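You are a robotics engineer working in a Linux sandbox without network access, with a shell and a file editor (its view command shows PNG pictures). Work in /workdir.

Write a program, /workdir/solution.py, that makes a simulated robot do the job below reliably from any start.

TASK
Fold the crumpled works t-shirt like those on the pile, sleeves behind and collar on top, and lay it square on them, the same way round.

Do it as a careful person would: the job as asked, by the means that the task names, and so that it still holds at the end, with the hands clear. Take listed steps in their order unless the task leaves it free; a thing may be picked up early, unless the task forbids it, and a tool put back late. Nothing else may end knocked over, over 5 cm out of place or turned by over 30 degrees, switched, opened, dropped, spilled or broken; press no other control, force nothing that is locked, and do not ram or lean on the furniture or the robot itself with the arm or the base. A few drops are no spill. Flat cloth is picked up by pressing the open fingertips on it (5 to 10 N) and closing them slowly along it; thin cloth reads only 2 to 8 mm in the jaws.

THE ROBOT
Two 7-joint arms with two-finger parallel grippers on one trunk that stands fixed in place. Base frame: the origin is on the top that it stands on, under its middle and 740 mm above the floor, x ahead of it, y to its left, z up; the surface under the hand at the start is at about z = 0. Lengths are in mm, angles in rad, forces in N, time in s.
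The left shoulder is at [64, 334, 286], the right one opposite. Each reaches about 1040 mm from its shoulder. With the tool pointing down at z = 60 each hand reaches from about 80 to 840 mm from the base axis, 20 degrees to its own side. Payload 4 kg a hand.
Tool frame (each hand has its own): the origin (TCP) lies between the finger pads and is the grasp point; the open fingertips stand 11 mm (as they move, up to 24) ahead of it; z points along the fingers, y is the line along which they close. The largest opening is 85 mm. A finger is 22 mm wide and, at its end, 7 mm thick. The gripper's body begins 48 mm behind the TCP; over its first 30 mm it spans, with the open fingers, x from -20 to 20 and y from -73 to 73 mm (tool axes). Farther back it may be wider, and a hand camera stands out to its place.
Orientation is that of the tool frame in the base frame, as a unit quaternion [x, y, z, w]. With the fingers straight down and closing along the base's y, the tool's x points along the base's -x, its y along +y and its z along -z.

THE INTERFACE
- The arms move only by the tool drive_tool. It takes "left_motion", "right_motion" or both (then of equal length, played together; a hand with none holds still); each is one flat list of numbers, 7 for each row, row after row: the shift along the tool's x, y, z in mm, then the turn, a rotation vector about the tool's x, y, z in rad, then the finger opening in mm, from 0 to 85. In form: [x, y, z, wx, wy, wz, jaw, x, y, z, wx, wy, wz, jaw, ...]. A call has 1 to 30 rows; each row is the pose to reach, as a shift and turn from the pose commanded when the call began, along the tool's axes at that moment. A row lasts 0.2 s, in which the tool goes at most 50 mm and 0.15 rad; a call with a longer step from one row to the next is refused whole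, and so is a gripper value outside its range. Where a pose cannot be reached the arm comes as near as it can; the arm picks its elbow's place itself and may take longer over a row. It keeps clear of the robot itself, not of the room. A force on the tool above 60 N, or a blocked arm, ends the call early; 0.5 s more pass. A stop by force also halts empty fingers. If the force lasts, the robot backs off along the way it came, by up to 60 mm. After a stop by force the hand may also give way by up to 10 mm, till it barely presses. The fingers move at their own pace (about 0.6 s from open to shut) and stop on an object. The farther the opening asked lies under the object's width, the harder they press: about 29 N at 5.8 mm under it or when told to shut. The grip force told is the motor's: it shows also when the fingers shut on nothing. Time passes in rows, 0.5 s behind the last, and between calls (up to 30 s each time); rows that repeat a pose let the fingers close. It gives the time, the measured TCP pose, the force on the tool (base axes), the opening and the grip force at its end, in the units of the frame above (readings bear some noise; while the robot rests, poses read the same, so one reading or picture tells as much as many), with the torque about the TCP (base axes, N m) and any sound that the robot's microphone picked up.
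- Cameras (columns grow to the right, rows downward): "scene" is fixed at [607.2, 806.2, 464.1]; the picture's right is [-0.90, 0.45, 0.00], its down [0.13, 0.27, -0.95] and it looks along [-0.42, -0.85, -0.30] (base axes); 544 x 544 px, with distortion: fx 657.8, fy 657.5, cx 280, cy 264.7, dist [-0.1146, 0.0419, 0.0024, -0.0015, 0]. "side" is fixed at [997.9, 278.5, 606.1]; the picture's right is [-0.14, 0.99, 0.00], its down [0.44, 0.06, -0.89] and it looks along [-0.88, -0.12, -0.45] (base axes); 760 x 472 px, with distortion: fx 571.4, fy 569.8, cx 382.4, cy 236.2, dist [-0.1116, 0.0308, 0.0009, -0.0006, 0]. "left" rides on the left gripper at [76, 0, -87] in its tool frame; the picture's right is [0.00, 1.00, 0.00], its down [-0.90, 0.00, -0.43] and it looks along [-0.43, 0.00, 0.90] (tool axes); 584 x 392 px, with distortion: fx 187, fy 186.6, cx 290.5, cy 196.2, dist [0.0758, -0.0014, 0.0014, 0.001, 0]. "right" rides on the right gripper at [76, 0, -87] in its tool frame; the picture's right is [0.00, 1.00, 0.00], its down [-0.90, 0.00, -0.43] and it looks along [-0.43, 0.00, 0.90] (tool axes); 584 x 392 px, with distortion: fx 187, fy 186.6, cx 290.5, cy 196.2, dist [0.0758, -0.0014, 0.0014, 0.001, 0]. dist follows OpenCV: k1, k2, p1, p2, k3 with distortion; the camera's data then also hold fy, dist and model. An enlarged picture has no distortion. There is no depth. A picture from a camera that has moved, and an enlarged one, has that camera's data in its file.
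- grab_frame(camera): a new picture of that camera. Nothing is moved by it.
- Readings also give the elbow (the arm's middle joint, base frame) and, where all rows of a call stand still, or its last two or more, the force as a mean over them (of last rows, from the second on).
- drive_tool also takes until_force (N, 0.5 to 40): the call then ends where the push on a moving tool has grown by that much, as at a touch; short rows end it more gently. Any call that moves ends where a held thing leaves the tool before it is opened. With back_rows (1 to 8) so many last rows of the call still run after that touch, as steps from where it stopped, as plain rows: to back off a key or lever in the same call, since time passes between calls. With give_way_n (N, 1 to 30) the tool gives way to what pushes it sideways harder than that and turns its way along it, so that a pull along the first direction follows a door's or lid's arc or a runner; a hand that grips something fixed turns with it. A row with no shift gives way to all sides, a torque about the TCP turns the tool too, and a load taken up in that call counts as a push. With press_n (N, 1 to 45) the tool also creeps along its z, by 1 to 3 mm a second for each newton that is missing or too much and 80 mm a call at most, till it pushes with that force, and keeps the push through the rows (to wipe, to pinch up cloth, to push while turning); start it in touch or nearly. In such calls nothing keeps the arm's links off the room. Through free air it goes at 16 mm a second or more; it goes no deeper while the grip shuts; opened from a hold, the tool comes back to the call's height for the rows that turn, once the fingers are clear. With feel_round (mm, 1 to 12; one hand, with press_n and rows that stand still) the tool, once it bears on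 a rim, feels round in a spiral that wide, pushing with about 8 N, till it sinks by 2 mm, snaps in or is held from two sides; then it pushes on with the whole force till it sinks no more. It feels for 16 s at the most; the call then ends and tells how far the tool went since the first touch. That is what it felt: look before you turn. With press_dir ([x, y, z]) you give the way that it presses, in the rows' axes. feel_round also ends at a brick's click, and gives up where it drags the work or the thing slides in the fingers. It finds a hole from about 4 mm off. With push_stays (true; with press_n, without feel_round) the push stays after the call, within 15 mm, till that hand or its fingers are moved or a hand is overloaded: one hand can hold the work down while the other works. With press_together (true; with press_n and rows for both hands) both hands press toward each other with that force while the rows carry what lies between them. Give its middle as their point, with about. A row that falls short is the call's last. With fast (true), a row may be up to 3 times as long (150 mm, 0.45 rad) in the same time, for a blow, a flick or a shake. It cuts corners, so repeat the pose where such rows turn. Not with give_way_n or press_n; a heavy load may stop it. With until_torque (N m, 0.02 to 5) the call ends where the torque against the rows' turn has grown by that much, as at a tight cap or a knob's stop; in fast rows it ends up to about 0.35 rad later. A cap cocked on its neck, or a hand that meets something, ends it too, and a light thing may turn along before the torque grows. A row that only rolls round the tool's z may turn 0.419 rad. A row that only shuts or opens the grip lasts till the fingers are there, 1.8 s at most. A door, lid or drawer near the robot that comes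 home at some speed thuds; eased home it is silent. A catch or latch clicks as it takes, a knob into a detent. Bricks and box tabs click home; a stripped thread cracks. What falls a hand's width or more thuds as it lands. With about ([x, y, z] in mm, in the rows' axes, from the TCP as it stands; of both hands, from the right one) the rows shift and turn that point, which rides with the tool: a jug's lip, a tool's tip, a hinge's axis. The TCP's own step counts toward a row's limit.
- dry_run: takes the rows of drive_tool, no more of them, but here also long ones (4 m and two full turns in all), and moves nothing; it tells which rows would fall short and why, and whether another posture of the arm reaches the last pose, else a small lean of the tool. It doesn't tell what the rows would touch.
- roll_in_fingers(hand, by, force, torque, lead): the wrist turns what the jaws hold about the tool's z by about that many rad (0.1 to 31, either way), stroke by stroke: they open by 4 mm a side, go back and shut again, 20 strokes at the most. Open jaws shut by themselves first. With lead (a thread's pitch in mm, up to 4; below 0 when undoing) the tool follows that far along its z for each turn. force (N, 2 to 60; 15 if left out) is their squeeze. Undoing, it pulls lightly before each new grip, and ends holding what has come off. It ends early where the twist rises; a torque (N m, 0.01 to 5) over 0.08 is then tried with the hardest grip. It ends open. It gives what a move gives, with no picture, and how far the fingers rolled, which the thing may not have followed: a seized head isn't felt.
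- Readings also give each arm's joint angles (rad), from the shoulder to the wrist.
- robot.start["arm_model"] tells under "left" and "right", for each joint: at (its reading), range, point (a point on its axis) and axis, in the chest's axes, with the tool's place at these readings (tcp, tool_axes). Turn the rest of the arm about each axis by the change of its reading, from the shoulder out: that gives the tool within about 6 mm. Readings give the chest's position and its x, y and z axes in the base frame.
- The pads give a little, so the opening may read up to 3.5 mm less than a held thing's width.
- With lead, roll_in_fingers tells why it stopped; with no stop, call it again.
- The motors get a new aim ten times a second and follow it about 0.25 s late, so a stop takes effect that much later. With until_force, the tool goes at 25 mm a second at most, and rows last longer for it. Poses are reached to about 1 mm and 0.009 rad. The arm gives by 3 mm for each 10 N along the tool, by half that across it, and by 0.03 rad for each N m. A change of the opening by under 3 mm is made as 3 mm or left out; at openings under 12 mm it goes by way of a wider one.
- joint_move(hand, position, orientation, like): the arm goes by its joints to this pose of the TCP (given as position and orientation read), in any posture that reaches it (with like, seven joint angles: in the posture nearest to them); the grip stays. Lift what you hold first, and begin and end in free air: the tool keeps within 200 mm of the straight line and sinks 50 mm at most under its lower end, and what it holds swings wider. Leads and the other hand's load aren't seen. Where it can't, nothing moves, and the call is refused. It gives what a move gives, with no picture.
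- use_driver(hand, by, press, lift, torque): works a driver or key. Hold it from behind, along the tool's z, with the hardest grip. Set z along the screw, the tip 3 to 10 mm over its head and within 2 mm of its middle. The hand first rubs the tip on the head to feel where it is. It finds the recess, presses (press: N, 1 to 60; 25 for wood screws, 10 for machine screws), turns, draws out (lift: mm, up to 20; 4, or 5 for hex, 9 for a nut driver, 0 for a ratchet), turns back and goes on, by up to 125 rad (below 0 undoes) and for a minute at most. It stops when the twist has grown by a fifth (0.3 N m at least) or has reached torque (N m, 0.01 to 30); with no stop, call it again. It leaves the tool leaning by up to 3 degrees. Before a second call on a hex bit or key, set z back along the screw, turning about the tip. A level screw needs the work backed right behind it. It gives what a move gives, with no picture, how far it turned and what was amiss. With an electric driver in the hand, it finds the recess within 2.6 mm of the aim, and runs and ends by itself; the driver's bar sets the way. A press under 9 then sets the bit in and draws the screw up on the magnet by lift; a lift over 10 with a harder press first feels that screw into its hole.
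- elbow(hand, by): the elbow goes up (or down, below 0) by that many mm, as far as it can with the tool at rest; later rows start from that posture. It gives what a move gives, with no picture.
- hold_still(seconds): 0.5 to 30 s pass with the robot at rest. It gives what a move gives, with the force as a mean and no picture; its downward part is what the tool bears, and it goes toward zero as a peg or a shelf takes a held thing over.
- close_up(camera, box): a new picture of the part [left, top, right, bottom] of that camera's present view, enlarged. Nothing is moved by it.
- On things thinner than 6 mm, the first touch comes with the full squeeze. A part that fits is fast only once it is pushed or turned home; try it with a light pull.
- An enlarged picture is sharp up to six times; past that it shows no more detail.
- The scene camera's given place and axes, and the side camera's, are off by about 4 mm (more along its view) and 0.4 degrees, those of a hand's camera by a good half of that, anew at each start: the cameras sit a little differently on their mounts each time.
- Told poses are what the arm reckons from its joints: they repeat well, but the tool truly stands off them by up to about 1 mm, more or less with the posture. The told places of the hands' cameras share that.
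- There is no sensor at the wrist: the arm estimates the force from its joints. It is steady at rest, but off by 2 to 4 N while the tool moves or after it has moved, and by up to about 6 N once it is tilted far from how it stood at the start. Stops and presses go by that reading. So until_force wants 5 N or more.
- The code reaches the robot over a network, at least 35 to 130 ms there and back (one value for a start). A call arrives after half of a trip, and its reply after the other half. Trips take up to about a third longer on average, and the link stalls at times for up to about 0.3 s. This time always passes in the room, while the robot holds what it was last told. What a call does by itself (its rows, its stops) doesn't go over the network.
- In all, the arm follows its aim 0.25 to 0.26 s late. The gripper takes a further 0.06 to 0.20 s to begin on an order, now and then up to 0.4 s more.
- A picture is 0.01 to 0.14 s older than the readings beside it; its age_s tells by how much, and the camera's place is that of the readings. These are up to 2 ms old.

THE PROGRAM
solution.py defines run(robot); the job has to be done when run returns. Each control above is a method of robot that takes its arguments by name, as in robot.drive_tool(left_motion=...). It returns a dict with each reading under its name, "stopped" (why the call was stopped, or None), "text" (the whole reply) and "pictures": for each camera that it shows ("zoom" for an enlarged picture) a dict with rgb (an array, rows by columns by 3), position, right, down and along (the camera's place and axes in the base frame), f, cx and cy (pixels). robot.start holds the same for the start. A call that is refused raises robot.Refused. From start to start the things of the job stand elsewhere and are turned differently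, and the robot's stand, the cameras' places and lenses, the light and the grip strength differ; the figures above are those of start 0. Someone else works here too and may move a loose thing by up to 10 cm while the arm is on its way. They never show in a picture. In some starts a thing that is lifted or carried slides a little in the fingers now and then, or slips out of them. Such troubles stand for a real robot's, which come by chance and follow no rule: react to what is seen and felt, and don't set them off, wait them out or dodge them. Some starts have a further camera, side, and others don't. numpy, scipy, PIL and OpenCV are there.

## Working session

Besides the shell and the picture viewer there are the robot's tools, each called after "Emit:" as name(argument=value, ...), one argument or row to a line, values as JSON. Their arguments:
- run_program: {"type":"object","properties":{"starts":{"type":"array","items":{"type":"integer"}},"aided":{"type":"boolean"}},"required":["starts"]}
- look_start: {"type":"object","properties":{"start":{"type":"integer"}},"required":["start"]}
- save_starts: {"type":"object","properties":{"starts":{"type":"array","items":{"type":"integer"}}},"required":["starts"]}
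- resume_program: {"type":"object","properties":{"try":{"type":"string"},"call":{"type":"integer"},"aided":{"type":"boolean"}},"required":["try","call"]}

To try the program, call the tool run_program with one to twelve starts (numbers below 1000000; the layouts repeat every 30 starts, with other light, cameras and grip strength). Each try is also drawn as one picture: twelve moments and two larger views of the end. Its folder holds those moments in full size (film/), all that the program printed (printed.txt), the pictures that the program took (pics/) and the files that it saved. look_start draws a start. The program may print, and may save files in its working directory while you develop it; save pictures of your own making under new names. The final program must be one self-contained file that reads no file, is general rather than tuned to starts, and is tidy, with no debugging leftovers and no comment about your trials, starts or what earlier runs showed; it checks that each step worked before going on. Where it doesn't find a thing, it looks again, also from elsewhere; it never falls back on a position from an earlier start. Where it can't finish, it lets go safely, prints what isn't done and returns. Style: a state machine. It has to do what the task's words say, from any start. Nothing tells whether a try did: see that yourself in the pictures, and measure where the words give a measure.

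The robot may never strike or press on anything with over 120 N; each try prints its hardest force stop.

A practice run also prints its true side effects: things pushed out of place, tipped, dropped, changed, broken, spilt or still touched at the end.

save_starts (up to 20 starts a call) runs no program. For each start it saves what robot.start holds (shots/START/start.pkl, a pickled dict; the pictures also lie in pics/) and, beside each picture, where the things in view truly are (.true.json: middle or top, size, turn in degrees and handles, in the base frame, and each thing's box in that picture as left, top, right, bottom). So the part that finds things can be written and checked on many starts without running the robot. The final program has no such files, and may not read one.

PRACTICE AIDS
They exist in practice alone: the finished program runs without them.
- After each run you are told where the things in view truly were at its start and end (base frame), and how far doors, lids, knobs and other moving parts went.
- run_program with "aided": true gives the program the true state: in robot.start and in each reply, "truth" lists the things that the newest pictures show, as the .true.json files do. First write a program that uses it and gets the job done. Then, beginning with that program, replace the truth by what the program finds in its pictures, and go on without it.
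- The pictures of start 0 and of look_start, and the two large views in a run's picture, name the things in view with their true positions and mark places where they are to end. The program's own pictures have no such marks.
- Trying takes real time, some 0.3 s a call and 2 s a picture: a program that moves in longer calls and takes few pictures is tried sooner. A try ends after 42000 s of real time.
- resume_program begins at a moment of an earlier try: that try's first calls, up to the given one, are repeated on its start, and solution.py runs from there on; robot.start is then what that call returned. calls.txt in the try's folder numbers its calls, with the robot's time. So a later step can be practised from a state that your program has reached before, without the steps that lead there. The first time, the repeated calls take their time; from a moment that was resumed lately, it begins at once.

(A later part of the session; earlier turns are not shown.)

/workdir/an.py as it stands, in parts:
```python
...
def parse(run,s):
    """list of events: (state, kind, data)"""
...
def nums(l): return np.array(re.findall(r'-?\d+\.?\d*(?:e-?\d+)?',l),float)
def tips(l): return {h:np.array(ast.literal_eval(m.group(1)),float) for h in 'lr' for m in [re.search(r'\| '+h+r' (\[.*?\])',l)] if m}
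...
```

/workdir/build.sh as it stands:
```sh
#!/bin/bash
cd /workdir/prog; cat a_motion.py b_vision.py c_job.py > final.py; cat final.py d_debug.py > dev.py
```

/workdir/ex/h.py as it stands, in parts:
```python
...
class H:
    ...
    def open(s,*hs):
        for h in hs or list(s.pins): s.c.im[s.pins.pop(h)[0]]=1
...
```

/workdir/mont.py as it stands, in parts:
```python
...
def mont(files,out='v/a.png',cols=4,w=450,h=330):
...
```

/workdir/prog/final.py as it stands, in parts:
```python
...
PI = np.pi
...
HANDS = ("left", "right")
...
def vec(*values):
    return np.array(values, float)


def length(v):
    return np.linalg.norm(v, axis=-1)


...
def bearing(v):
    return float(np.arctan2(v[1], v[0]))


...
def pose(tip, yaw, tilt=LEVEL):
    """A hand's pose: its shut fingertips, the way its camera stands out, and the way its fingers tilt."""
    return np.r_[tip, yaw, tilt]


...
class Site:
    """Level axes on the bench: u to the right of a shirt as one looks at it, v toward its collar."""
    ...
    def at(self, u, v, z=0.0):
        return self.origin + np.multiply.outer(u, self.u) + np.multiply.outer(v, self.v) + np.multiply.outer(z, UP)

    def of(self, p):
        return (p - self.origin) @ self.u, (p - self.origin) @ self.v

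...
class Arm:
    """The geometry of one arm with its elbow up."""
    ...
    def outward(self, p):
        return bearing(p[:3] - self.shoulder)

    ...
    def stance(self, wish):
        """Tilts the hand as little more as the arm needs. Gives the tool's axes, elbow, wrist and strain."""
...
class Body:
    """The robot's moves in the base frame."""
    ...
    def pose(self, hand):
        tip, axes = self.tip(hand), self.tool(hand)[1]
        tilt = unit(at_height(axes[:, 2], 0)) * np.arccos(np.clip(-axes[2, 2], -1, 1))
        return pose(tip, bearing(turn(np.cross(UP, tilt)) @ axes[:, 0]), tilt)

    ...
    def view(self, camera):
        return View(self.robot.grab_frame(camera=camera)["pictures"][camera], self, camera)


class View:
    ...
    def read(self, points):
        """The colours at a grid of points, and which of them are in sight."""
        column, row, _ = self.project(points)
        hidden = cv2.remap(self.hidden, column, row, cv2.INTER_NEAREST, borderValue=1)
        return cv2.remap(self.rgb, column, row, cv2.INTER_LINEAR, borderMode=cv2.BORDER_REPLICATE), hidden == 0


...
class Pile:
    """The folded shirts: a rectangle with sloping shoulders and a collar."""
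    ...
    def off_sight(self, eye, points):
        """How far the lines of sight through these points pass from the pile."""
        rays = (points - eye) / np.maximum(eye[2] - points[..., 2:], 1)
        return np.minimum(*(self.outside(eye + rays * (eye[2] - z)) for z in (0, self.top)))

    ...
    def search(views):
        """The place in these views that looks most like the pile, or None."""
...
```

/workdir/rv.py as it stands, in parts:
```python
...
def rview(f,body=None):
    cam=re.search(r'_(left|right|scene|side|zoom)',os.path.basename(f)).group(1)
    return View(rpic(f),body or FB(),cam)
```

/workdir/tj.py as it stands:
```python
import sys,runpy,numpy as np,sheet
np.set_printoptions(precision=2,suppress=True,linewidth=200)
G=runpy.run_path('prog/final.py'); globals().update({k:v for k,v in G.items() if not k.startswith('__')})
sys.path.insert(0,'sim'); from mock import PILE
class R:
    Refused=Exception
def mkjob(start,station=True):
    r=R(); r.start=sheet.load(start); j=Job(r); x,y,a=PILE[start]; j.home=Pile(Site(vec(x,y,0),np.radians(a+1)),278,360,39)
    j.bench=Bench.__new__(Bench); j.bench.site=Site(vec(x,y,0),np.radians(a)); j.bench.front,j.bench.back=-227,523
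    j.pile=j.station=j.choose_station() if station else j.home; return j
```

```bash
cd /workdir; sed -n 270,510p prog/c_job.py; cat prog/d_debug.py
```

```text
                break
        else:
            self.undone.append("no pile was found")
            return self.finish
        self.look_at_pile(either_way=True)
        site = self.pile.site
        hand = self.nearest_hand(site.origin)
        wish = self.upright(hand, site.at(0, 0, 100), site.u)
        body.move({hand: [wish + pose(200 * UP, 0), wish]}, jaw=0)
        if body.feel({hand: [wish - pose(90 * UP, 0)]}, 6):
            self.pile.top = body.tip(hand)[2]
        body.move({hand: [wish + pose(200 * UP, 0)]}, jaw=85)
        view = self.look_at_pile()
        self.bench = Bench(view, self.pile)
        self.home = Pile(self.pile.site, self.pile.width, self.pile.long, self.pile.top)
        self.station = self.choose_station()
        self.first_hand = self.hands_along(self.pile.site.u)[0]
        for hand in HANDS:
            body.swing(hand, self.waiting(hand))
        return self.pick_up

    def pick_up(self):
        """Pinches the lying shirt at a tip of its rim."""
        body, hand, site = self.body, self.first_hand, self.pile.site
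        spot, _ = self.best_spot(lambda points, _: [self.room(points), *(self.reach(h, points) for h in HANDS)])
        body.move({hand: [self.overhead(hand, spot, site.u)], other(hand): [self.waiting(other(hand))]}, jaw=85)
        chart = Map([body.view(hand), body.view(other(hand)), *self.fixed_views()], site, (-900, 450), (self.bench.front, self.bench.back), 4.0, 15.0)
        mask = self.loose_cloth(chart)
        for angle in (0, 0.8, -0.8, 1.6, -1.6, 2.4, -2.4):
            way = heading(site.angle + self.first_way + angle)
            tip, _ = chart.outmost(mask, way)
            if self.room(tip) > 35 and self.reach(hand, tip) > -20:
                break
        else:
            raise Mishap("the shirt lies out of reach")
        self.pinch_tip(hand, tip, way)
        return self.take_lowest

    def take_lowest(self):
        """Hangs the shirt from one hand, trails its lowest tip on the bench and pinches that with the other."""
        body = self.body
        holder, = body.holding
        taker = other(holder)
        spot, way = self.best_spot(lambda points, way: [
            self.room(points, self.station), self.room(points + 130 * way, self.station), self.reach(taker, points) + 70,
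            self.headroom(holder, points + 390 * way + 500 * UP) + 60, self.headroom(holder, points - 110 * way + self.HANG_HEIGHT * UP) + 60],
            SIDE[holder] * np.arange(0.9, 1.7, 0.1))
        start = spot - 110 * way
        body.move({holder: [body.offset(holder, 200 * UP), self.facing(holder, start + self.HANG_HEIGHT * UP, AHEAD)],
                   taker: [self.waiting(taker, start)]}, jaw=85, rest=2)
        if length(self.pile.site.origin - self.station.site.origin) > 35:
            self.push_pile(self.station.site)
            body.move({taker: [self.waiting(taker, start)]})
        _, edge = self.lower_edge(Site(body.tip(holder), 0.0), 90, 90, [body.view(taker), *self.fixed_views()])
        hung = min(self.HANG_HEIGHT - edge.min(), Shirt.DIAGONAL + 30)
        body.move({holder: [self.facing(holder, start + (hung + 30) * UP, AHEAD), self.facing(holder, spot + 390 * way + (hung - 270) * UP, way)]})
        body.raise_elbows()
        self.pinch_tip(taker, spot, -way)
        if hung > Shirt.SPAN:
            return self.examine
        body.let_go([holder])
        return self.take_lowest

    def examine(self):
        """Draws the shirt taut before the fixed cameras; its lower edge tells what the hands hold."""
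        body, scene = self.body, self.body.view("scene")

        def margins(points, way):
            across = np.cross(UP, way)
            marks = [points + v * across + z * UP for v in (-190, 190) for z in (40, 330)]
            return [*(self.headroom(hand, points + SIDE[hand] * 370 * across + self.SHOW_HEIGHT * UP) + 50 for hand in HANDS),
                    *map(scene.inside, marks), *(self.pile.off_sight(scene.place, mark) for mark in marks),
                    300 * (np.abs(unit((points - scene.place) * (1, 1, 0)) @ way) - 0.55), 50 + self.room(points) / 5]

        spot, way = self.best_spot(margins, np.arange(-0.8, 0.9, 0.1))
        site, width = Site(spot, bearing(way)), self.between_hands()
        tops = self.holds(site, 0, self.SHOW_HEIGHT, {hand: SIDE[hand] * width / 2 for hand in HANDS})
        body.move({hand: [body.offset(hand, max(0, 250 - body.tip(hand)[2]) * UP), top] for hand, top in tops.items()})
        self.span = self.stretch(Shirt.DIAGONAL + 70) - 15
        v, edge = self.lower_edge(site, 300, 40, self.fixed_views())
        drops = self.SHOW_HEIGHT - edge
        self.drop, self.lobe_place = drops.max(), v[drops >= drops.max() - 10].mean()
        if self.span > Shirt.SPAN - 100 and min(drops[np.abs(v - side) < 45].max() for side in (-170, 170)) > Shirt.HEM_DROP - 75:
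            self.drop = np.median(drops[np.abs(v) < 170])
            return self.spread
        if self.span > Shirt.SPAN - 20 and self.drop > Shirt.LOBE - 70 and abs(self.lobe_place) > 60:
            return self.take_sleeve
        return self.drop_one_hold

    def drop_one_hold(self):
        """Lets the shirt swing down from one hand, to start over from the other."""
        body = self.body
        self.poor_holds += 1
        hand = body.holding[self.poor_holds % 2 if self.span > Shirt.SPAN - 50 else 0]
        body.move({hand: [body.offset(hand, 150 * unit(body.tip(other(hand)) - body.tip(hand)))]})
        body.let_go([hand])
        return self.take_lowest

    def take_sleeve(self):
        """With the diagonal held, trails the free sleeve on the bench; the hand that has the hem changes to it."""
        body, hem_hand = self.body, HANDS[int(self.lobe_place < 0)]
        places = {hand: SIDE[hand] * self.span / 2 - self.lobe_place for hand in HANDS}
        stops = [(90, self.drop + 40), (-210, self.drop - 210), (-235, 150)]
        spot, way = self.best_spot(lambda points, way: [
            self.room(points), self.room(points - 120 * way), self.reach(hem_hand, points) + 40,
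            *(self.headroom(hand, points + u * way + v * np.cross(UP, way) + z * UP) + 40 for hand, v in places.items() for u, z in stops)],
            np.arange(-0.6, 0.7, 0.1))
        site = Site(spot, bearing(way))
        body.move({hand: [self.holds(site, u, z, places)[hand] for u, z in stops] for hand in HANDS})
        body.move({hem_hand: [body.offset(hem_hand, -20 * SIDE[hem_hand] * site.v - 100 * UP)]})
        body.let_go([hem_hand])
        body.move({hem_hand: [body.offset(hem_hand, 120 * UP)]})
        self.pinch_tip(hem_hand, spot, unit(way + 0.45 * SIDE[hem_hand] * site.v))
        return self.examine

    def spread(self):
        """Lays the shirt over the pile by its sleeves."""
        body, ways = self.body, self.spread_ways(self.pile, self.span, self.drop)
        body.move({hand: way[:1] for hand, way in ways.items()}, rest=2)
        body.raise_elbows()
        body.move({hand: way[1:] for hand, way in ways.items()}, step=40)
        body.let_go(HANDS)
        return self.fold_across

    def find_seams(self, views):
        """The places on the side seams where the cross fold ends."""
        site = self.pile.site
        chart = Map(views, site, (-360, 360), (-280, 260))
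        shirt, v = chart.largest(chart.cloth, 100000), chart.v[:, 0]
        edges = {side: 0 * v if shirt is None else np.where(shirt, side * chart.u, 0).max(1) for side in (-1, 1)}
        beside = [v[ndimage.minimum_filter1d(edge, 9) > self.pile.width / 2 + 22] for edge in edges.values()]
        if any(len(rows) < 100 or rows[0] > -40 for rows in beside):
            raise Mishap("the shirt does not lie open over the pile")
        fold = min(rows[0] for rows in beside) - 8 + Shirt.LOWER_PART
        return [site.at(side * (np.median(edge[np.abs(v - fold) < 20]) - 14), fold) for side, edge in edges.items()]

    def fold_across(self):
        """Lifts the shirt by its side seams and lays it down with its lower part underneath."""
        body, site = self.body, self.pile.site
        hands = self.hands_along(site.u)
        for _ in range(3):
            body.move({hand: [body.offset(hand, 70 * UP - 110 * site.v), self.upright(hand, site.at(u, -10, 290), site.v)]
                       for hand, u in zip(hands, (-230, 150))}, jaw=85)
            body.raise_elbows()
            seams = self.find_seams([body.view(hand) for hand in hands])
            spots = {hand: self.upright(hand, seam, site.v) for hand, seam in zip(hands, seams)}
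            if body.pinch(spots, 50):
                break
        else:
            raise Mishap("the fingers got no hold of the side seams")
        ways = self.half_fold_ways(self.pile, min(length(seams[0] - seams[1]), 400))
        body.move({hand: [body.offset(hand, 250 * UP), way[0]] for hand, way in ways.items()})
        body.move(self.half_fold_ways(self.pile, self.stretch(2 * Shirt.HALF_BODY + 20) - 8), step=36)
        body.let_go(HANDS, 40)
        return self.fold_sides

    def find_logo(self, chart):
        """The points of the print on the shirt's front, or None."""
        inner = ndimage.binary_erosion(chart.cloth, iterations=6)
        if not inner.any():
            return None
        red = chart.rgb[..., 0]
        bright = inner & (red > 1.9 * np.median(red[inner]) + 10)
        words = chart.largest(ndimage.binary_dilation(bright, iterations=6), 5000)
        return None if words is None else words & bright

    def fold_sides(self):
        """Lifts the halved shirt by a side fold and lays it on the pile with both sides and sleeves behind."""
        body, site = self.body, self.pile.site.shifted(*self.HALF_FOLD_AT)
        hands, half = self.hands_along(site.v), self.pile.width / 2
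        for _ in range(3):
            view = self.look_down(hands[1], site.at(-70, 150), site.u)
            chart = Map([view], site, (-400, 240), (-80, 400), height=self.pile.surface)
            logo = self.find_logo(chart)
            if logo is None:
                self.first_hand, self.first_way = self.hands_along(site.u)[1], PI
                raise Mishap("the shirt lies front down")
            u = np.clip(np.percentile(chart.u[logo], 1) + 95, -30, 30) - half
            fold = np.min(chart.v[chart.largest(chart.cloth) & (np.abs(chart.u - u) < 12)])
            spots = {hand: pose(site.at(u, fold + along), bearing(-site.v)) for hand, along in zip(hands, (22, 268))}
            body.move({hand: [spot + pose(250 * UP, 0)] for hand, spot in spots.items()})
            if body.pinch(spots, 50):
                break
        else:
            raise Mishap("the fingers got no hold of the side fold")
        ways = self.side_fold_ways(self.pile)
        body.move({hand: [body.offset(hand, 300 * UP), way[0]] for hand, way in ways.items()}, rest=3)
        body.move({hand: way[1:] for hand, way in ways.items()}, step=30)
        body.let_go(HANDS, 28)
        body.move({hand: [body.offset(hand, -50 * body.tool(hand)[1][:, 2])] for hand in HANDS}, step=25)
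        return self.inspect

    def inspect(self):
        """Compares the folded shirt with the pile under it."""
        site = self.pile.site
        view = self.look_down(self.nearest_hand(site.origin), site.origin, site.v)
        chart = Map([view], site, (-300, 300), (-330, 330), height=self.pile.top + 15)
        if self.find_logo(chart) is not None:
            self.undone = []
        return self.return_pile

    def recover(self):
        """Goes on from one hand that still has the shirt, or else from the shirt as it lies."""
        body = self.body
        if self.home is None:
            return self.survey
        body.holding = [hand for hand in body.holding if body.has_cloth(hand)][-1:]
        free = [hand for hand in HANDS if hand not in body.holding]
        body.let_go(free)
        body.move({hand: [body.offset(hand, max(0, 250 - body.tip(hand)[2]) * UP)] for hand in free})
        return self.take_lowest if body.holding else self.pick_up

    def give_up(self):
        """Puts the shirt down on the bench."""
        body = self.body
        if body.holding:
            spot, _ = self.best_spot(lambda points, _: [self.room(points)])
            body.let_go(body.holding[1:] or [other(body.holding[0])])
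            hand, = body.holding
            body.move({other(hand): [self.waiting(other(hand))], hand: [self.facing(hand, spot + 600 * UP, AHEAD)]})
            body.move({hand: [self.facing(hand, spot + 110 * UP, AHEAD)]})
            body.let_go([hand])
        return self.return_pile if self.home else self.finish

    def return_pile(self):
        if length(self.pile.site.origin - self.home.site.origin) > 30 and not self.push_pile(self.home.site):
            self.undone.append("the pile is not back in its place")
        return self.finish

    def finish(self):
        """Opens the hands and lifts them clear."""
        body = self.body
        body.holding = []
        body.move({hand: [body.offset(hand, max(0, 330 - body.tip(hand)[2]) * UP)] for hand in HANDS}, jaw=85)
        return None


def run(robot):
    Job(robot).run()


# ---------------- development wrapper ----------------
def run(robot):
    import sys, time, traceback, functools
    mock = type(robot).__name__ == 'Mock'
    if not mock:
        sys.stdout = open('log.txt', 'w', buffering=1)
    np.set_printoptions(precision=2, suppress=True, linewidth=200)
    t0 = time.time(); T = {}; count = [0]
    def absorb(d):
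        for t in d.get('truth') or []:
            if t['name'] == 'works t-shirt': T['s'] = t
            elif t['name'].startswith('folded') and t['centre'][2] > 20: T['p'] = t
    class Proxy:
        Refused = robot.Refused; start = robot.start
        def __getattr__(self, name):
            def call(**kw):
                try: d = getattr(robot, name)(**kw)
                except robot.Refused as e:
                    print('   REFUSED', name, e); raise
                count[0] += 1; absorb(d)
                if name in ('grab_frame', 'close_up'):
                    s = T.get('s'); print(f"   #{count[0]} pic {kw['camera']}", *((s['own_corners'], s['neck'], s.get('lies_open'), s['top_z'], T.get('p', {}).get('centre'), T.get('p', {}).get('yaw')) if s and d.get('truth') else ()))
                    return d
                opts = {k: v for k, v in kw.items() if k in ('press_n', 'until_force', 'hand', 'by')}; n = len(kw.get('left_motion') or kw.get('right_motion') or []) // 7
                line = f"   #{count[0]} {name[:5]} {n} {opts or ''} t={d['time']} real={time.time()-t0:.0f}"
                for h in HANDS:
                    if h + '_motion' in kw or kw.get('hand') == h:
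                        p = vec(*d[h + '_position']) + 24 * Rotation.from_quat(d[h + '_orientation']).as_matrix()[:, 2]; q = d[h + '_joint angles']
                        line += f" | {h[0]} {p.round().astype(int).tolist()} w{d[h+'_width']} F{np.round(d[h+'_ft_force']).astype(int).tolist()} q{np.round(q,1).tolist()}"
                        if name == 'elbow': line += f" elbow {d[h + '_elbow']} ideal {job.arms[h].stance(job.body.pose(h))[1].round()}"
                print(line)
                if d['stopped']: print('      STOP', d['stopped'])
                for l in d['text'].split('\n'):
                    if l and not l.startswith(('time', 'left', 'right', 'chest', 'truth', 'stopped', 'stops so far')): print('      text:', l[:250])
                if DEV['spy'] and not mock and name == 'drive_tool' and job.body.holding and n > 9 and 'until_force' not in kw:
                    self.grab_frame(camera='side' if 'side' in robot.start['pictures'] else 'scene')
                return d
            return call
    def show(x):
        if isinstance(x, Pile): return f'Pile({x.site.origin[:2]},{np.degrees(x.site.angle):.1f},{x.width:.0f}x{x.long:.0f},{x.top:.0f})'
        if isinstance(x, (list, tuple)): return '(' + ', '.join(map(show, x)) + ')'
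        if isinstance(x, dict): return '{' + ', '.join(f'{k}: {show(v)}' for k, v in x.items()) + '}'
        if isinstance(x, np.ndarray): return str(x) if x.size < 10 else str(x[::3]) if x.ndim == 1 and x.dtype == int and x.min() > 0 else f'<{x.sum():.0f}>'
        if isinstance(x, float): return f'{x:.1f}'
        return getattr(x, '__name__', None) or (str(x) if isinstance(x, (str, int, bool, type(None), np.bool_)) else type(x).__name__)
    def spy(cls, name, state=False):
        f = getattr(cls, name)
        @functools.wraps(f)
        def g(*a, **k):
            if state:
                print(f"== {name} t={job.body.reading['time']} span={show(job.span)} drop={job.drop} at={show(job.lobe_place)} holding={job.body.holding} pile={show(job.pile)}")
                if job.body.reading['time'] > DEV['cap'] and name in ('pick_up', 'take_lowest', 'take_sleeve', 'drop_one_hold') or name in DEV['stop'] or name == 'return_pile' and job.body.reading['time'] > DEV['cap'] + 70: raise KeyboardInterrupt
                if mock: robot.mark(name)
            if state and mock: print('  HELD', robot.report())
            r = f(*a, **k)
            if name == 'examine' and DEV['oracle'] and 's' in T:
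                C = np.array(T['s']['own_corners']); tips = [job.body.tip(h) for h in HANDS]; D = np.array([length(C - p) for p in tips]); held = set(D.argmin(1)) if D.min(1).max() < 110 else set()
                drop = tips[0][2] - C[:, 2]; want = job.drop_one_hold
                if held == {2, 3} and drop[:2].min() > 400: want = job.spread
                free = 3 if 2 in held else 2
                if held in ({0, 2}, {1, 3}) and drop[free] > 340: want = job.take_sleeve
                print(f'  ORACLE near {D.round()} drop {drop.round()} vision {r.__name__} truth {want.__name__} span={job.span:.0f} drop={job.drop} at={job.lobe_place:.0f}'.replace('\n', ''))
                if want.__name__ != r.__name__ and want.__name__ != 'drop_one_hold':
                    r = want; job.drop = drop[:2].mean() if want.__name__ == 'spread' else drop[free]
                    job.lobe_place = (C[free] - (tips[0] + tips[1]) / 2) @ unit(tips[0] - tips[1])
            if name in ('find_seams', 'find_logo') and not mock: print('  TRUTH', T)
            if not state: print(f'  {name}{show(a[1:])} -> {show(r)}')
            return r
        setattr(cls, name, g)
    for name in STATES: spy(Job, name, True)
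    for cls, names in ((Job, SPIED), (Body, 'pinch'), (Pile, 'refit'), (Map, 'outmost')):
        for name in names.split(): spy(cls, name)
    job = Job(Proxy()); absorb(robot.start)
    variant = int(robot.start['pictures']['left']['rgb'].astype(int).sum())
    try:
        prepare(job, variant, robot)
        job.run()
    except KeyboardInterrupt: print('CAPPED')
    except Exception: traceback.print_exc(file=sys.stdout)
    if job.bench: print('bench', job.bench.front, job.bench.back, 'home', show(job.home), 'station', show(job.station))


STATES = 'survey pick_up take_lowest examine drop_one_hold take_sleeve spread fold_across fold_sides inspect recover give_up return_pile finish'.split()
SPIED = 'best_spot lower_edge pinch_tip stretch find_seams find_logo push_pile'
DEV = dict(cap=190, spy=True, stop=(), oracle=True)


def prepare(job, variant, robot):
    if type(robot).__name__ == 'Mock': robot.prepare(job, globals())
```

```bash
cd /workdir; cat an.py rv.py lg.sh mont.py; grep -l leant runs/011_start*/*.txt
```

```text
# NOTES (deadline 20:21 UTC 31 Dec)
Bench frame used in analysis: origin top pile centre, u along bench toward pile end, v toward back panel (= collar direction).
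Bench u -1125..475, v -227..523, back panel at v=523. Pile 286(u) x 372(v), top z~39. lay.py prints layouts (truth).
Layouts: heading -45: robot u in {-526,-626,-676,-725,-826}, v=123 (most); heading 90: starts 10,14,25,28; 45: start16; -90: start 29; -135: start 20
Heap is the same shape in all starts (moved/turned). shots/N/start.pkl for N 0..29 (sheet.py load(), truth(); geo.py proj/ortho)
Sim is VERY slow: ~40-80 s real per sim s while cloth moves (2 s per sim s when it sleeps). run_program blocks. grab_frame reply has no readings.
drive_tool keeps posture (elbow may drift to the mast and rows fall short) -> use joint_move(like=) for posture.
Fold idea: get shoulders -> drape in half (face up, lower half under) -> pinch both ends of side fold line x=143 -> lift -> drape on pile (far flap under).
"""analysis helpers for real runs"""
from rv import *
from mont import mont
import ast
def parse(run,s):
    """list of events: (state, kind, data)"""
    d=f'runs/{run}_start{s}'; L=open(d+'/log.txt').read().split('\n'); st=None; out=[]; t=0; n={}
    files=[f for f in sorted(glob.glob(d+'/pics/*.png')) if not os.path.basename(f).startswith('000')]; k=0
    for l in L:
        if l.startswith('== '): st=l.split()[1]; n[st]=n.get(st,0)+1
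        m=re.search(r' t=([0-9.]+)',l)
        if m: t=float(m.group(1))
        m=re.match(r'\s+#(\d+) pic (\w+)(.*)',l)
        if m:
            f=files[k]; k+=1; tr=None
            nums=re.findall(r'-?\d+\.?\d*',m.group(3))
            if len(nums)>=17: v=np.array(nums,float); tr=dict(C=v[:12].reshape(4,3),neck=v[12:15],top=v[16],pile=v[17:20] if len(v)>=21 else None,yaw=v[20] if len(v)>=21 else None)
            out.append(dict(state=st,n=n[st],cam=m.group(2),f=f,t=t,tr=tr,call=int(m.group(1))))
    return out
def pilesite(ev,upto):
    p=[e['tr'] for e in ev[:upto+1] if e['tr'] and e['tr']['pile'] is not None][-1]
    return Site(p['pile'],np.radians(p['yaw']))
def ortho(e,site,ur,vr,h,pitch=1.0,label='',more=(),grid=True,gain=1.5):
    ch=Map([rview(x['f']) for x in (e,*more)],site,ur,vr,pitch,h)
    im=np.clip(ch.rgb*gain,0,255).astype('u1')[::-1,:,::-1].copy(); P=lambda u,v:(int(round((u-ur[0])/pitch)),int(round((vr[1]-v)/pitch)))
    if grid:
        for u in range(-1000,1001,100):
            for v in range(-1000,1001,100): cv2.drawMarker(im,P(u,v),(0,0,255),0,5)
        for a in (-143,143):
            for b in (-186,186): cv2.drawMarker(im,P(a,b),(0,255,255),0,15)
    if e['tr']:
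        for nm,p in zip(['H0','H1','S2','S3','N'],[*e['tr']['C'],e['tr']['neck']]): cv2.circle(im,P(*site.of(p)),3,(0,255,0),-1); cv2.putText(im,nm,P(*site.of(p)),0,.45,(0,255,0))
    cv2.putText(im,label,(5,18),0,.6,(0,0,255),2); return im
def blocks(run,s):
    txt=open(f'runs/{run}_start{s}/log.txt').read(); return [(b.split()[0],b.split('\n')) for b in txt.split('== ')[1:]]
def nums(l): return np.array(re.findall(r'-?\d+\.?\d*(?:e-?\d+)?',l),float)
def tips(l): return {h:np.array(ast.literal_eval(m.group(1)),float) for h in 'lr' for m in [re.search(r'\| '+h+r' (\[.*?\])',l)] if m}
def truth_of(l):
    m=re.match(r'\s+#(\d+) pic (\w+)(.*)',l)
    if m and len(nums(m.group(3)))>=17: v=nums(m.group(3)); return np.vstack([v[:12].reshape(4,3),v[12:15]])
def tipviews(run,starts,state,gain=1.5,half=160):
    ims=[]
    for s in starts:
        ev=parse(run,s); L=open(f'runs/{run}_start{s}/log.txt').read().split('\n')
        for i,l in enumerate(L):
            if l.startswith('  outmost'):
                c=[int(m.group(1)) for x in L[:i] for m in [re.match(r'\s+#(\d+) pic',x)] if m][-1]; e=[e for e in ev if e['call']==c][0]
                if e['state']!=state or e['cam'] not in HANDS: continue
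                v=nums(l.split('>,')[1]); way,tip,inw=v[:3],v[3:6],v[6:9]; site=Site(tip,bearing(way)-PI/2)
                im=ortho(e,site,(-half,half),(-half*1.4,half*.6),4.,1.0,f"{s}.{e['n']}",grid=False,gain=gain)
                P=lambda p:(int(site.of(p)[0]+half),int(half*.6-site.of(p)[1])); cv2.circle(im,P(tip),3,(0,0,255),-1); cv2.circle(im,P(tip+20*inw),8,(0,255,255),1); ims.append(im)
    return ims
"""real views from run folders"""
import json,cv2,glob,os,re,numpy as np
from tj import *
class FB:
    jaw={'left':85,'right':85}
    def rods(self): return (np.zeros((0,3)),np.zeros((0,3)),np.zeros(0))
def rpic(f):
    f=f.replace('.png',''); p=json.load(open(f+'.json')); p['rgb']=cv2.imread(f+'.png')[...,::-1].copy(); return p
def rview(f,body=None):
    cam=re.search(r'_(left|right|scene|side|zoom)',os.path.basename(f)).group(1)
    return View(rpic(f),body or FB(),cam)
#!/bin/bash
# lg.sh RUN START FROM TO
sed -n "/== $3/,/== $4/p" runs/$1_start$2/log.txt | sed 's/ real=[0-9]*//; s/\.0\([],]\)/\1/g; s/ span=.*//; s/, /,/g' | grep -v "STOP stopped in row .* hand): the force on the tool changed\|TRUTH\| pic \|outmost" | ${Q:-cat} | cut -c1-${W:-200}
import sys,cv2,glob,numpy as np
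def mont(files,out='v/a.png',cols=4,w=450,h=330):
    ims=[]
    for f in files:
        im=cv2.imread(f) if isinstance(f,str) else f; k=min(w/im.shape[1],h/im.shape[0]); im=cv2.resize(im,None,fx=k,fy=k,interpolation=cv2.INTER_AREA if k<1 else cv2.INTER_CUBIC)[:h,:w]
        c=np.zeros((h,w,3),'u1'); c[:im.shape[0],:im.shape[1]]=im
        if isinstance(f,str): cv2.putText(c,f.replace('runs/','').replace('pics/','').replace('.png','').replace('start',''),(3,14),0,.45,(0,0,255))
        ims.append(c)
    while len(ims)%cols: ims.append(ims[0]*0)
    cv2.imwrite(out,np.vstack([np.hstack(ims[i:i+cols]) for i in range(0,len(ims),cols)]))
if __name__=='__main__': mont(sys.argv[2:],cols=int(sys.argv[1]),w=1800//int(sys.argv[1]),h=1260//int(sys.argv[1]))
runs/011_start13/log.txt
runs/011_start23/log.txt
```

```bash
cd /workdir; for s in 13 23; do grep -n -B4 -A1 leant runs/011_start$s/log.txt | cut -c1-260; awk '/^== /{st=$0} /leant/{print st}' runs/011_start$s/log.txt | cut -c1-80; done; for s in 7 8 9 11 12 13 15 18 0 1 23 2; do echo -n "$s: "; grep '^== ' runs/011_start$s/log.txt | awk '{printf "%s@%s ", $2, substr($3,3)}'; echo; done
```

```text
139-== take_lowest t=165.9 span=775.9 drop=320.0 at=-75.0 holding=['left'] pile=Pile([532.42 356.47],46.3,281x361,39)
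140-  best_spot(<lambda>, [0.9 1.  1.1 1.2 1.3 1.4 1.5 1.6]) -> ([290. -10.   0.], [0.36 0.93 0.  ])
141-   #92 drive 30  t=170.2 real=8069 | l [396, 351, 748] w3.5 F[1, 4, 1] q[-0.1, -0.8, 0.1, 2.0, -0.8, 0.3, 0.0] | r [422, -450, 351] w85.1 F[-1, 0, 3] q[-1.3, 0.4, -1.4, 1.5, 0.5, 1.6, 0.2]
142-      STOP stopped in row 17 (left hand): the arm was blocked (upper arm on something outside); the commanded pose is now the measured one
143:      text: the left upper arm leant on something, up to 52 N
144-      text: hardest press of base, trunk or arm so far: 50 N
== take_lowest t=165.9 span=775.9 drop=320.0 at=-75.0 holding=['left'] pile=Pile
58-   #43 pic scene [[188.0, 430.0, 419.0], [189.0, 508.0, 204.0], [207.0, 428.0, 292.0], [312.0, 298.0, 834.0]] [300.0, 466.0, 630.0] 0.1 860.0 [543.0, 366.0, 29.0] 45.0
59-   #44 pic side [[189.0, 429.0, 419.0], [189.0, 506.0, 204.0], [210.0, 425.0, 292.0], [312.0, 298.0, 835.0]] [300.0, 466.0, 631.0] 0.1 860.0 [543.0, 366.0, 29.0] 45.0
60-  lower_edge(Site, 90, 90, (View, View, View)) -> (<0>, [440 440 430 370 330 320 310])
61-   #45 drive 19  t=87.2 real=2342 | r [434, -197, 271] w5.9 F[0, 1, 0] q[0.4, 0.2, 0.1, 1.6, -0.0, 1.3, -1.6]
62:      text: the left forearm leant on something, up to 5 N
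63-   #46 pic side [[309.0, 140.0, 24.0], [450.0, 41.0, 17.0], [263.0, 236.0, 2.0], [425.0, -199.0, 255.0]] [446.0, -63.0, 4.0] 0.22 296.0 [543.0, 366.0, 29.0] 45.0
== take_lowest t=60.4 span=None drop=None at=None holding=['right'] pile=Pile([4
7: survey@0.0 pick_up@45.6 take_lowest@60.8 examine@81.4 take_sleeve@89.2 examine@107.0 spread@115.3 fold_across@125.3 fold_sides@148.4 inspect@178.1 return_pile@182.9 finish@182.9 
8: survey@0.0 pick_up@45.7 take_lowest@60.9 examine@84.9 take_sleeve@93.3 recover@104.6 take_lowest@106.6 examine@130.0 take_sleeve@138.0 recover@149.1 take_lowest@151.0 examine@174.7 take_sleeve@184.2 recover@196.3 take_lowest@198.8 
9: survey@0.0 pick_up@47.5 take_lowest@61.9 examine@82.3 take_sleeve@90.5 examine@106.7 spread@113.7 fold_across@123.3 fold_sides@149.8 inspect@180.8 return_pile@185.3 finish@185.3 
11: survey@0.0 pick_up@43.3 take_lowest@57.9 take_lowest@84.1 recover@88.4 pick_up@90.3 recover@94.5 pick_up@97.4 recover@98.7 pick_up@100.9 recover@102.1 pick_up@104.3 recover@105.6 pick_up@107.8 recover@109.0 pick_up@111.2 recover@112.5 pick_up@114.7 recover@116.0 pick_up@118.2 give_up@119.4 return_pile@119.4 finish@119.4 
12: survey@0.0 pick_up@45.3 take_lowest@59.9 examine@79.3 take_sleeve@87.7 examine@106.2 spread@114.5 fold_across@124.5 fold_sides@150.4 inspect@179.1 return_pile@183.9 finish@183.9 
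13: survey@0.0 pick_up@44.8 take_lowest@59.8 examine@83.7 take_sleeve@93.2 examine@109.9 drop_one_hold@117.3 take_lowest@120.8 examine@152.4 drop_one_hold@161.8 take_lowest@165.9 examine@202.8 take_sleeve@211.3 
15: survey@0.0 pick_up@44.7 take_lowest@59.6 examine@80.6 take_sleeve@89.5 recover@100.7 take_lowest@103.4 examine@127.1 take_sleeve@135.0 recover@146.2 take_lowest@149.1 examine@173.7 take_sleeve@181.6 examine@199.1 take_sleeve@208.5 
18: survey@0.0 pick_up@47.0 take_lowest@61.0 examine@80.6 take_sleeve@89.3 recover@102.0 take_lowest@104.8 examine@130.5 take_sleeve@138.3 recover@149.3 take_lowest@151.5 examine@178.6 take_sleeve@186.8 recover@198.8 take_lowest@200.6 
0: survey@0.0 pick_up@47.0 take_lowest@62.1 examine@97.7 take_sleeve@105.7 examine@125.0 spread@133.4 fold_across@145.2 fold_sides@165.6 inspect@199.2 return_pile@205.2 finish@218.9 
1: survey@0.0 pick_up@43.6 take_lowest@58.1 recover@85.1 take_lowest@87.3 examine@113.9 take_sleeve@123.5 recover@136.0 take_lowest@138.1 examine@158.0 take_sleeve@168.5 recover@181.6 take_lowest@184.5 examine@208.1 take_sleeve@218.4 
23: survey@0.0 pick_up@45.8 take_lowest@60.4 take_lowest@99.9 examine@121.1 take_sleeve@129.4 examine@145.8 spread@153.7 fold_across@163.5 fold_sides@184.5 inspect@211.0 return_pile@215.2 finish@229.5 
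2: survey@0.0 pick_up@46.4 take_lowest@60.9 take_lowest@86.4 examine@108.3 take_sleeve@115.5 recover@127.5 take_lowest@129.5 take_lowest@152.7 examine@174.7 take_sleeve@183.4 examine@202.9 take_sleeve@213.2 
```

```bash
cd /workdir; ls runs/011_start7 runs/011_start7/pics | head -80; cat mk.sh mf.sh tj.py; wc -l sim/*.py
```

```text
runs/011_start7:
calls.txt
film
film.png
log.txt
pics
printed.txt
solution.py

runs/011_start7/pics:
000_left.json
000_left.png
000_right.json
000_right.png
000_scene.json
000_scene.png
000_side.json
000_side.png
002_scene.json
002_scene.png
003_side.json
003_side.png
006_left.json
006_left.png
008_left.json
008_left.png
011_right.json
011_right.png
013_right.json
013_right.png
016_left.json
016_left.png
022_left.json
022_left.png
028_right.json
028_right.png
029_left.json
029_left.png
030_scene.json
030_scene.png
031_side.json
031_side.png
033_right.json
033_right.png
040_side.json
040_side.png
041_left.json
041_left.png
042_scene.json
042_scene.png
043_side.json
043_side.png
045_side.json
045_side.png
048_side.json
048_side.png
049_left.json
049_left.png
054_scene.json
054_scene.png
056_side.json
056_side.png
059_scene.json
059_scene.png
060_side.json
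060_side.png
062_side.json
062_side.png
068_left.json
068_left.png
073_scene.json
073_scene.png
075_side.json
075_side.png
078_scene.json
078_scene.png
079_side.json
079_side.png
081_side.json
081_side.png
#!/bin/bash
# mk.sh CAP "start seed" "start seed" ... : run mocks two at a time
cap=$1; shift; cd /workdir; ./build.sh
printf '%s\n' "$@" | xargs -P2 -I{} bash -c 'set -- {}; SET="DEV[\"cap\"]='$cap';$SET" python3 -u sim/mock.py prog/dev.py $1 $2 aided > /tmp/m$1_$2$TAG.txt 2>&1'
for a in "$@"; do set -- $a; echo "--- $a"; grep -v '^   #\|outmost\|best_spot\|  pinch(\|STOP force' /tmp/m$1_$2$TAG.txt | sed 's/ pile=Pile.*//' | cut -c1-150 | tail -${N:-45}; done
#!/bin/bash
# mf.sh CAP "start seed pkl" ... : resume mocks from snapshots
cap=$1; shift; cd /workdir; ./build.sh
printf '%s\n' "$@" | xargs -P2 -I{} bash -c 'set -- {}; FROM=$3 TAG=$4 SET="DEV[\"cap\"]='$cap';$SET" python3 -u sim/mock.py prog/dev.py $1 $2 aided > /tmp/m$1_$2$4.txt 2>&1'
for a in "$@"; do set -- $a; echo "--- $a"; grep -v '^   #\|outmost\|  pinch(\|STOP force' /tmp/m$1_$2$4.txt | sed 's/ pile=Pile.*//' | cut -c1-150 | tail -${N:-45}; done
import sys,runpy,numpy as np,sheet
np.set_printoptions(precision=2,suppress=True,linewidth=200)
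G=runpy.run_path('prog/final.py'); globals().update({k:v for k,v in G.items() if not k.startswith('__')})
sys.path.insert(0,'sim'); from mock import PILE
class R:
    Refused=Exception
def mkjob(start,station=True):
    r=R(); r.start=sheet.load(start); j=Job(r); x,y,a=PILE[start]; j.home=Pile(Site(vec(x,y,0),np.radians(a+1)),278,360,39)
    j.bench=Bench.__new__(Bench); j.bench.site=Site(vec(x,y,0),np.radians(a)); j.bench.front,j.bench.back=-227,523
    j.pile=j.station=j.choose_station() if station else j.home; return j
  229 sim/cloth.py
  139 sim/jit.py
  232 sim/mock.py
  600 total
```

```bash
cd /workdir; cat > ev1.py <<'E'
from an import *
class RB(Body):
    def __init__(s,j,T):
        s.arms=j.arms; s.T=T; s.jaw={'left':0,'right':0}
    def rods(s):
        links=[]
        for h in HANDS:
            w=pose(s.T[h[0]],s.arms[h].outward(s.T[h[0]])); ax,el,_,_=s.arms[h].stance(w); links.append(s.arms[h].links(w[:3],ax,el))
        return (*np.concatenate([*links,Body.MAST],axis=1),np.r_[Arm.RADII,Arm.RADII,Body.MAST_RADII])
def cases(run,starts,state,marker):
    for s in starts:
        j=mkjob(s%30); ev=parse(run,s); T={}; last={}; st=None
        for l in open(f'runs/{run}_start{s}/log.txt'):
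            if l.startswith('== '):
                st=l.split()[1]; head=l; m=re.search(r'pile=Pile\(\[(.*?)\],(.*?),',l)
                if m: pile=Pile(Site(vec(*nums(m.group(1)),0),np.radians(float(m.group(2)))))
            if l.startswith('  refit') and 'Pile(' in l:
                m=re.search(r'Pile\(\[(.*?)\],(.*?),',l); pile=Pile(Site(vec(*nums(m.group(1)),0),np.radians(float(m.group(2)))))
            T.update(tips(l))
            m=re.match(r'\s+#(\d+) pic (\w+)',l)
            if m: last[m.group(2)]=[e for e in ev if e['call']==int(m.group(1))][0]
            if st==state and l.startswith(marker): yield s,j,dict(T),dict(last),pile,head
def plane(view,pile,site,long,top):
    z,v=np.mgrid[top:0:-5,-long:long+1:5]; P=site.at(0*v,v,z); c,seen=view.read(P); ok=pile.off_sight(view.place,P)>15
    return z,v,c,seen,ok
if __name__=='__main__':
    ims=[]
    for s,j,T,last,pile,head in cases('011',(7,8,9,12,13,15,18,0,1,23,2),'examine','  lower_edge'):
        e=last['scene']; site=Site((T['l']+T['r'])/2,bearing(T['l']-T['r'])-PI/2); view=rview(e['f'],RB(j,T))
        z,v,c,seen,ok=plane(view,pile,site,420,600); im=np.clip(c*1.4,0,255).astype('u1')[...,::-1].copy(); im[~seen]//=3; im[~ok,2]=160
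        im=cv2.resize(im,None,fx=2,fy=2); tr=[x['tr'] for x in last.values() if x['tr'] and x['call']>=e['call']]
        for nm,p in zip(['H0','H1','S2','S3'],tr[0]['C'] if tr else []):
            q=(int((site.of(p)[1]+420)/2.5),int((600-p[2])/2.5)); cv2.circle(im,q,2,(0,255,0),-1); cv2.putText(im,f'{nm} {site.of(p)[0]:.0f}',q,0,.35,(0,255,0))
        cv2.putText(im,f"{s}.{e['n']} {length(T['l']-T['r']):.0f}",(3,235),0,.5,(0,0,255),2); ims.append(im)
    mont(ims,cols=5,w=338,h=240)
E
python3 ev1.py
```

```text
(no output)
```

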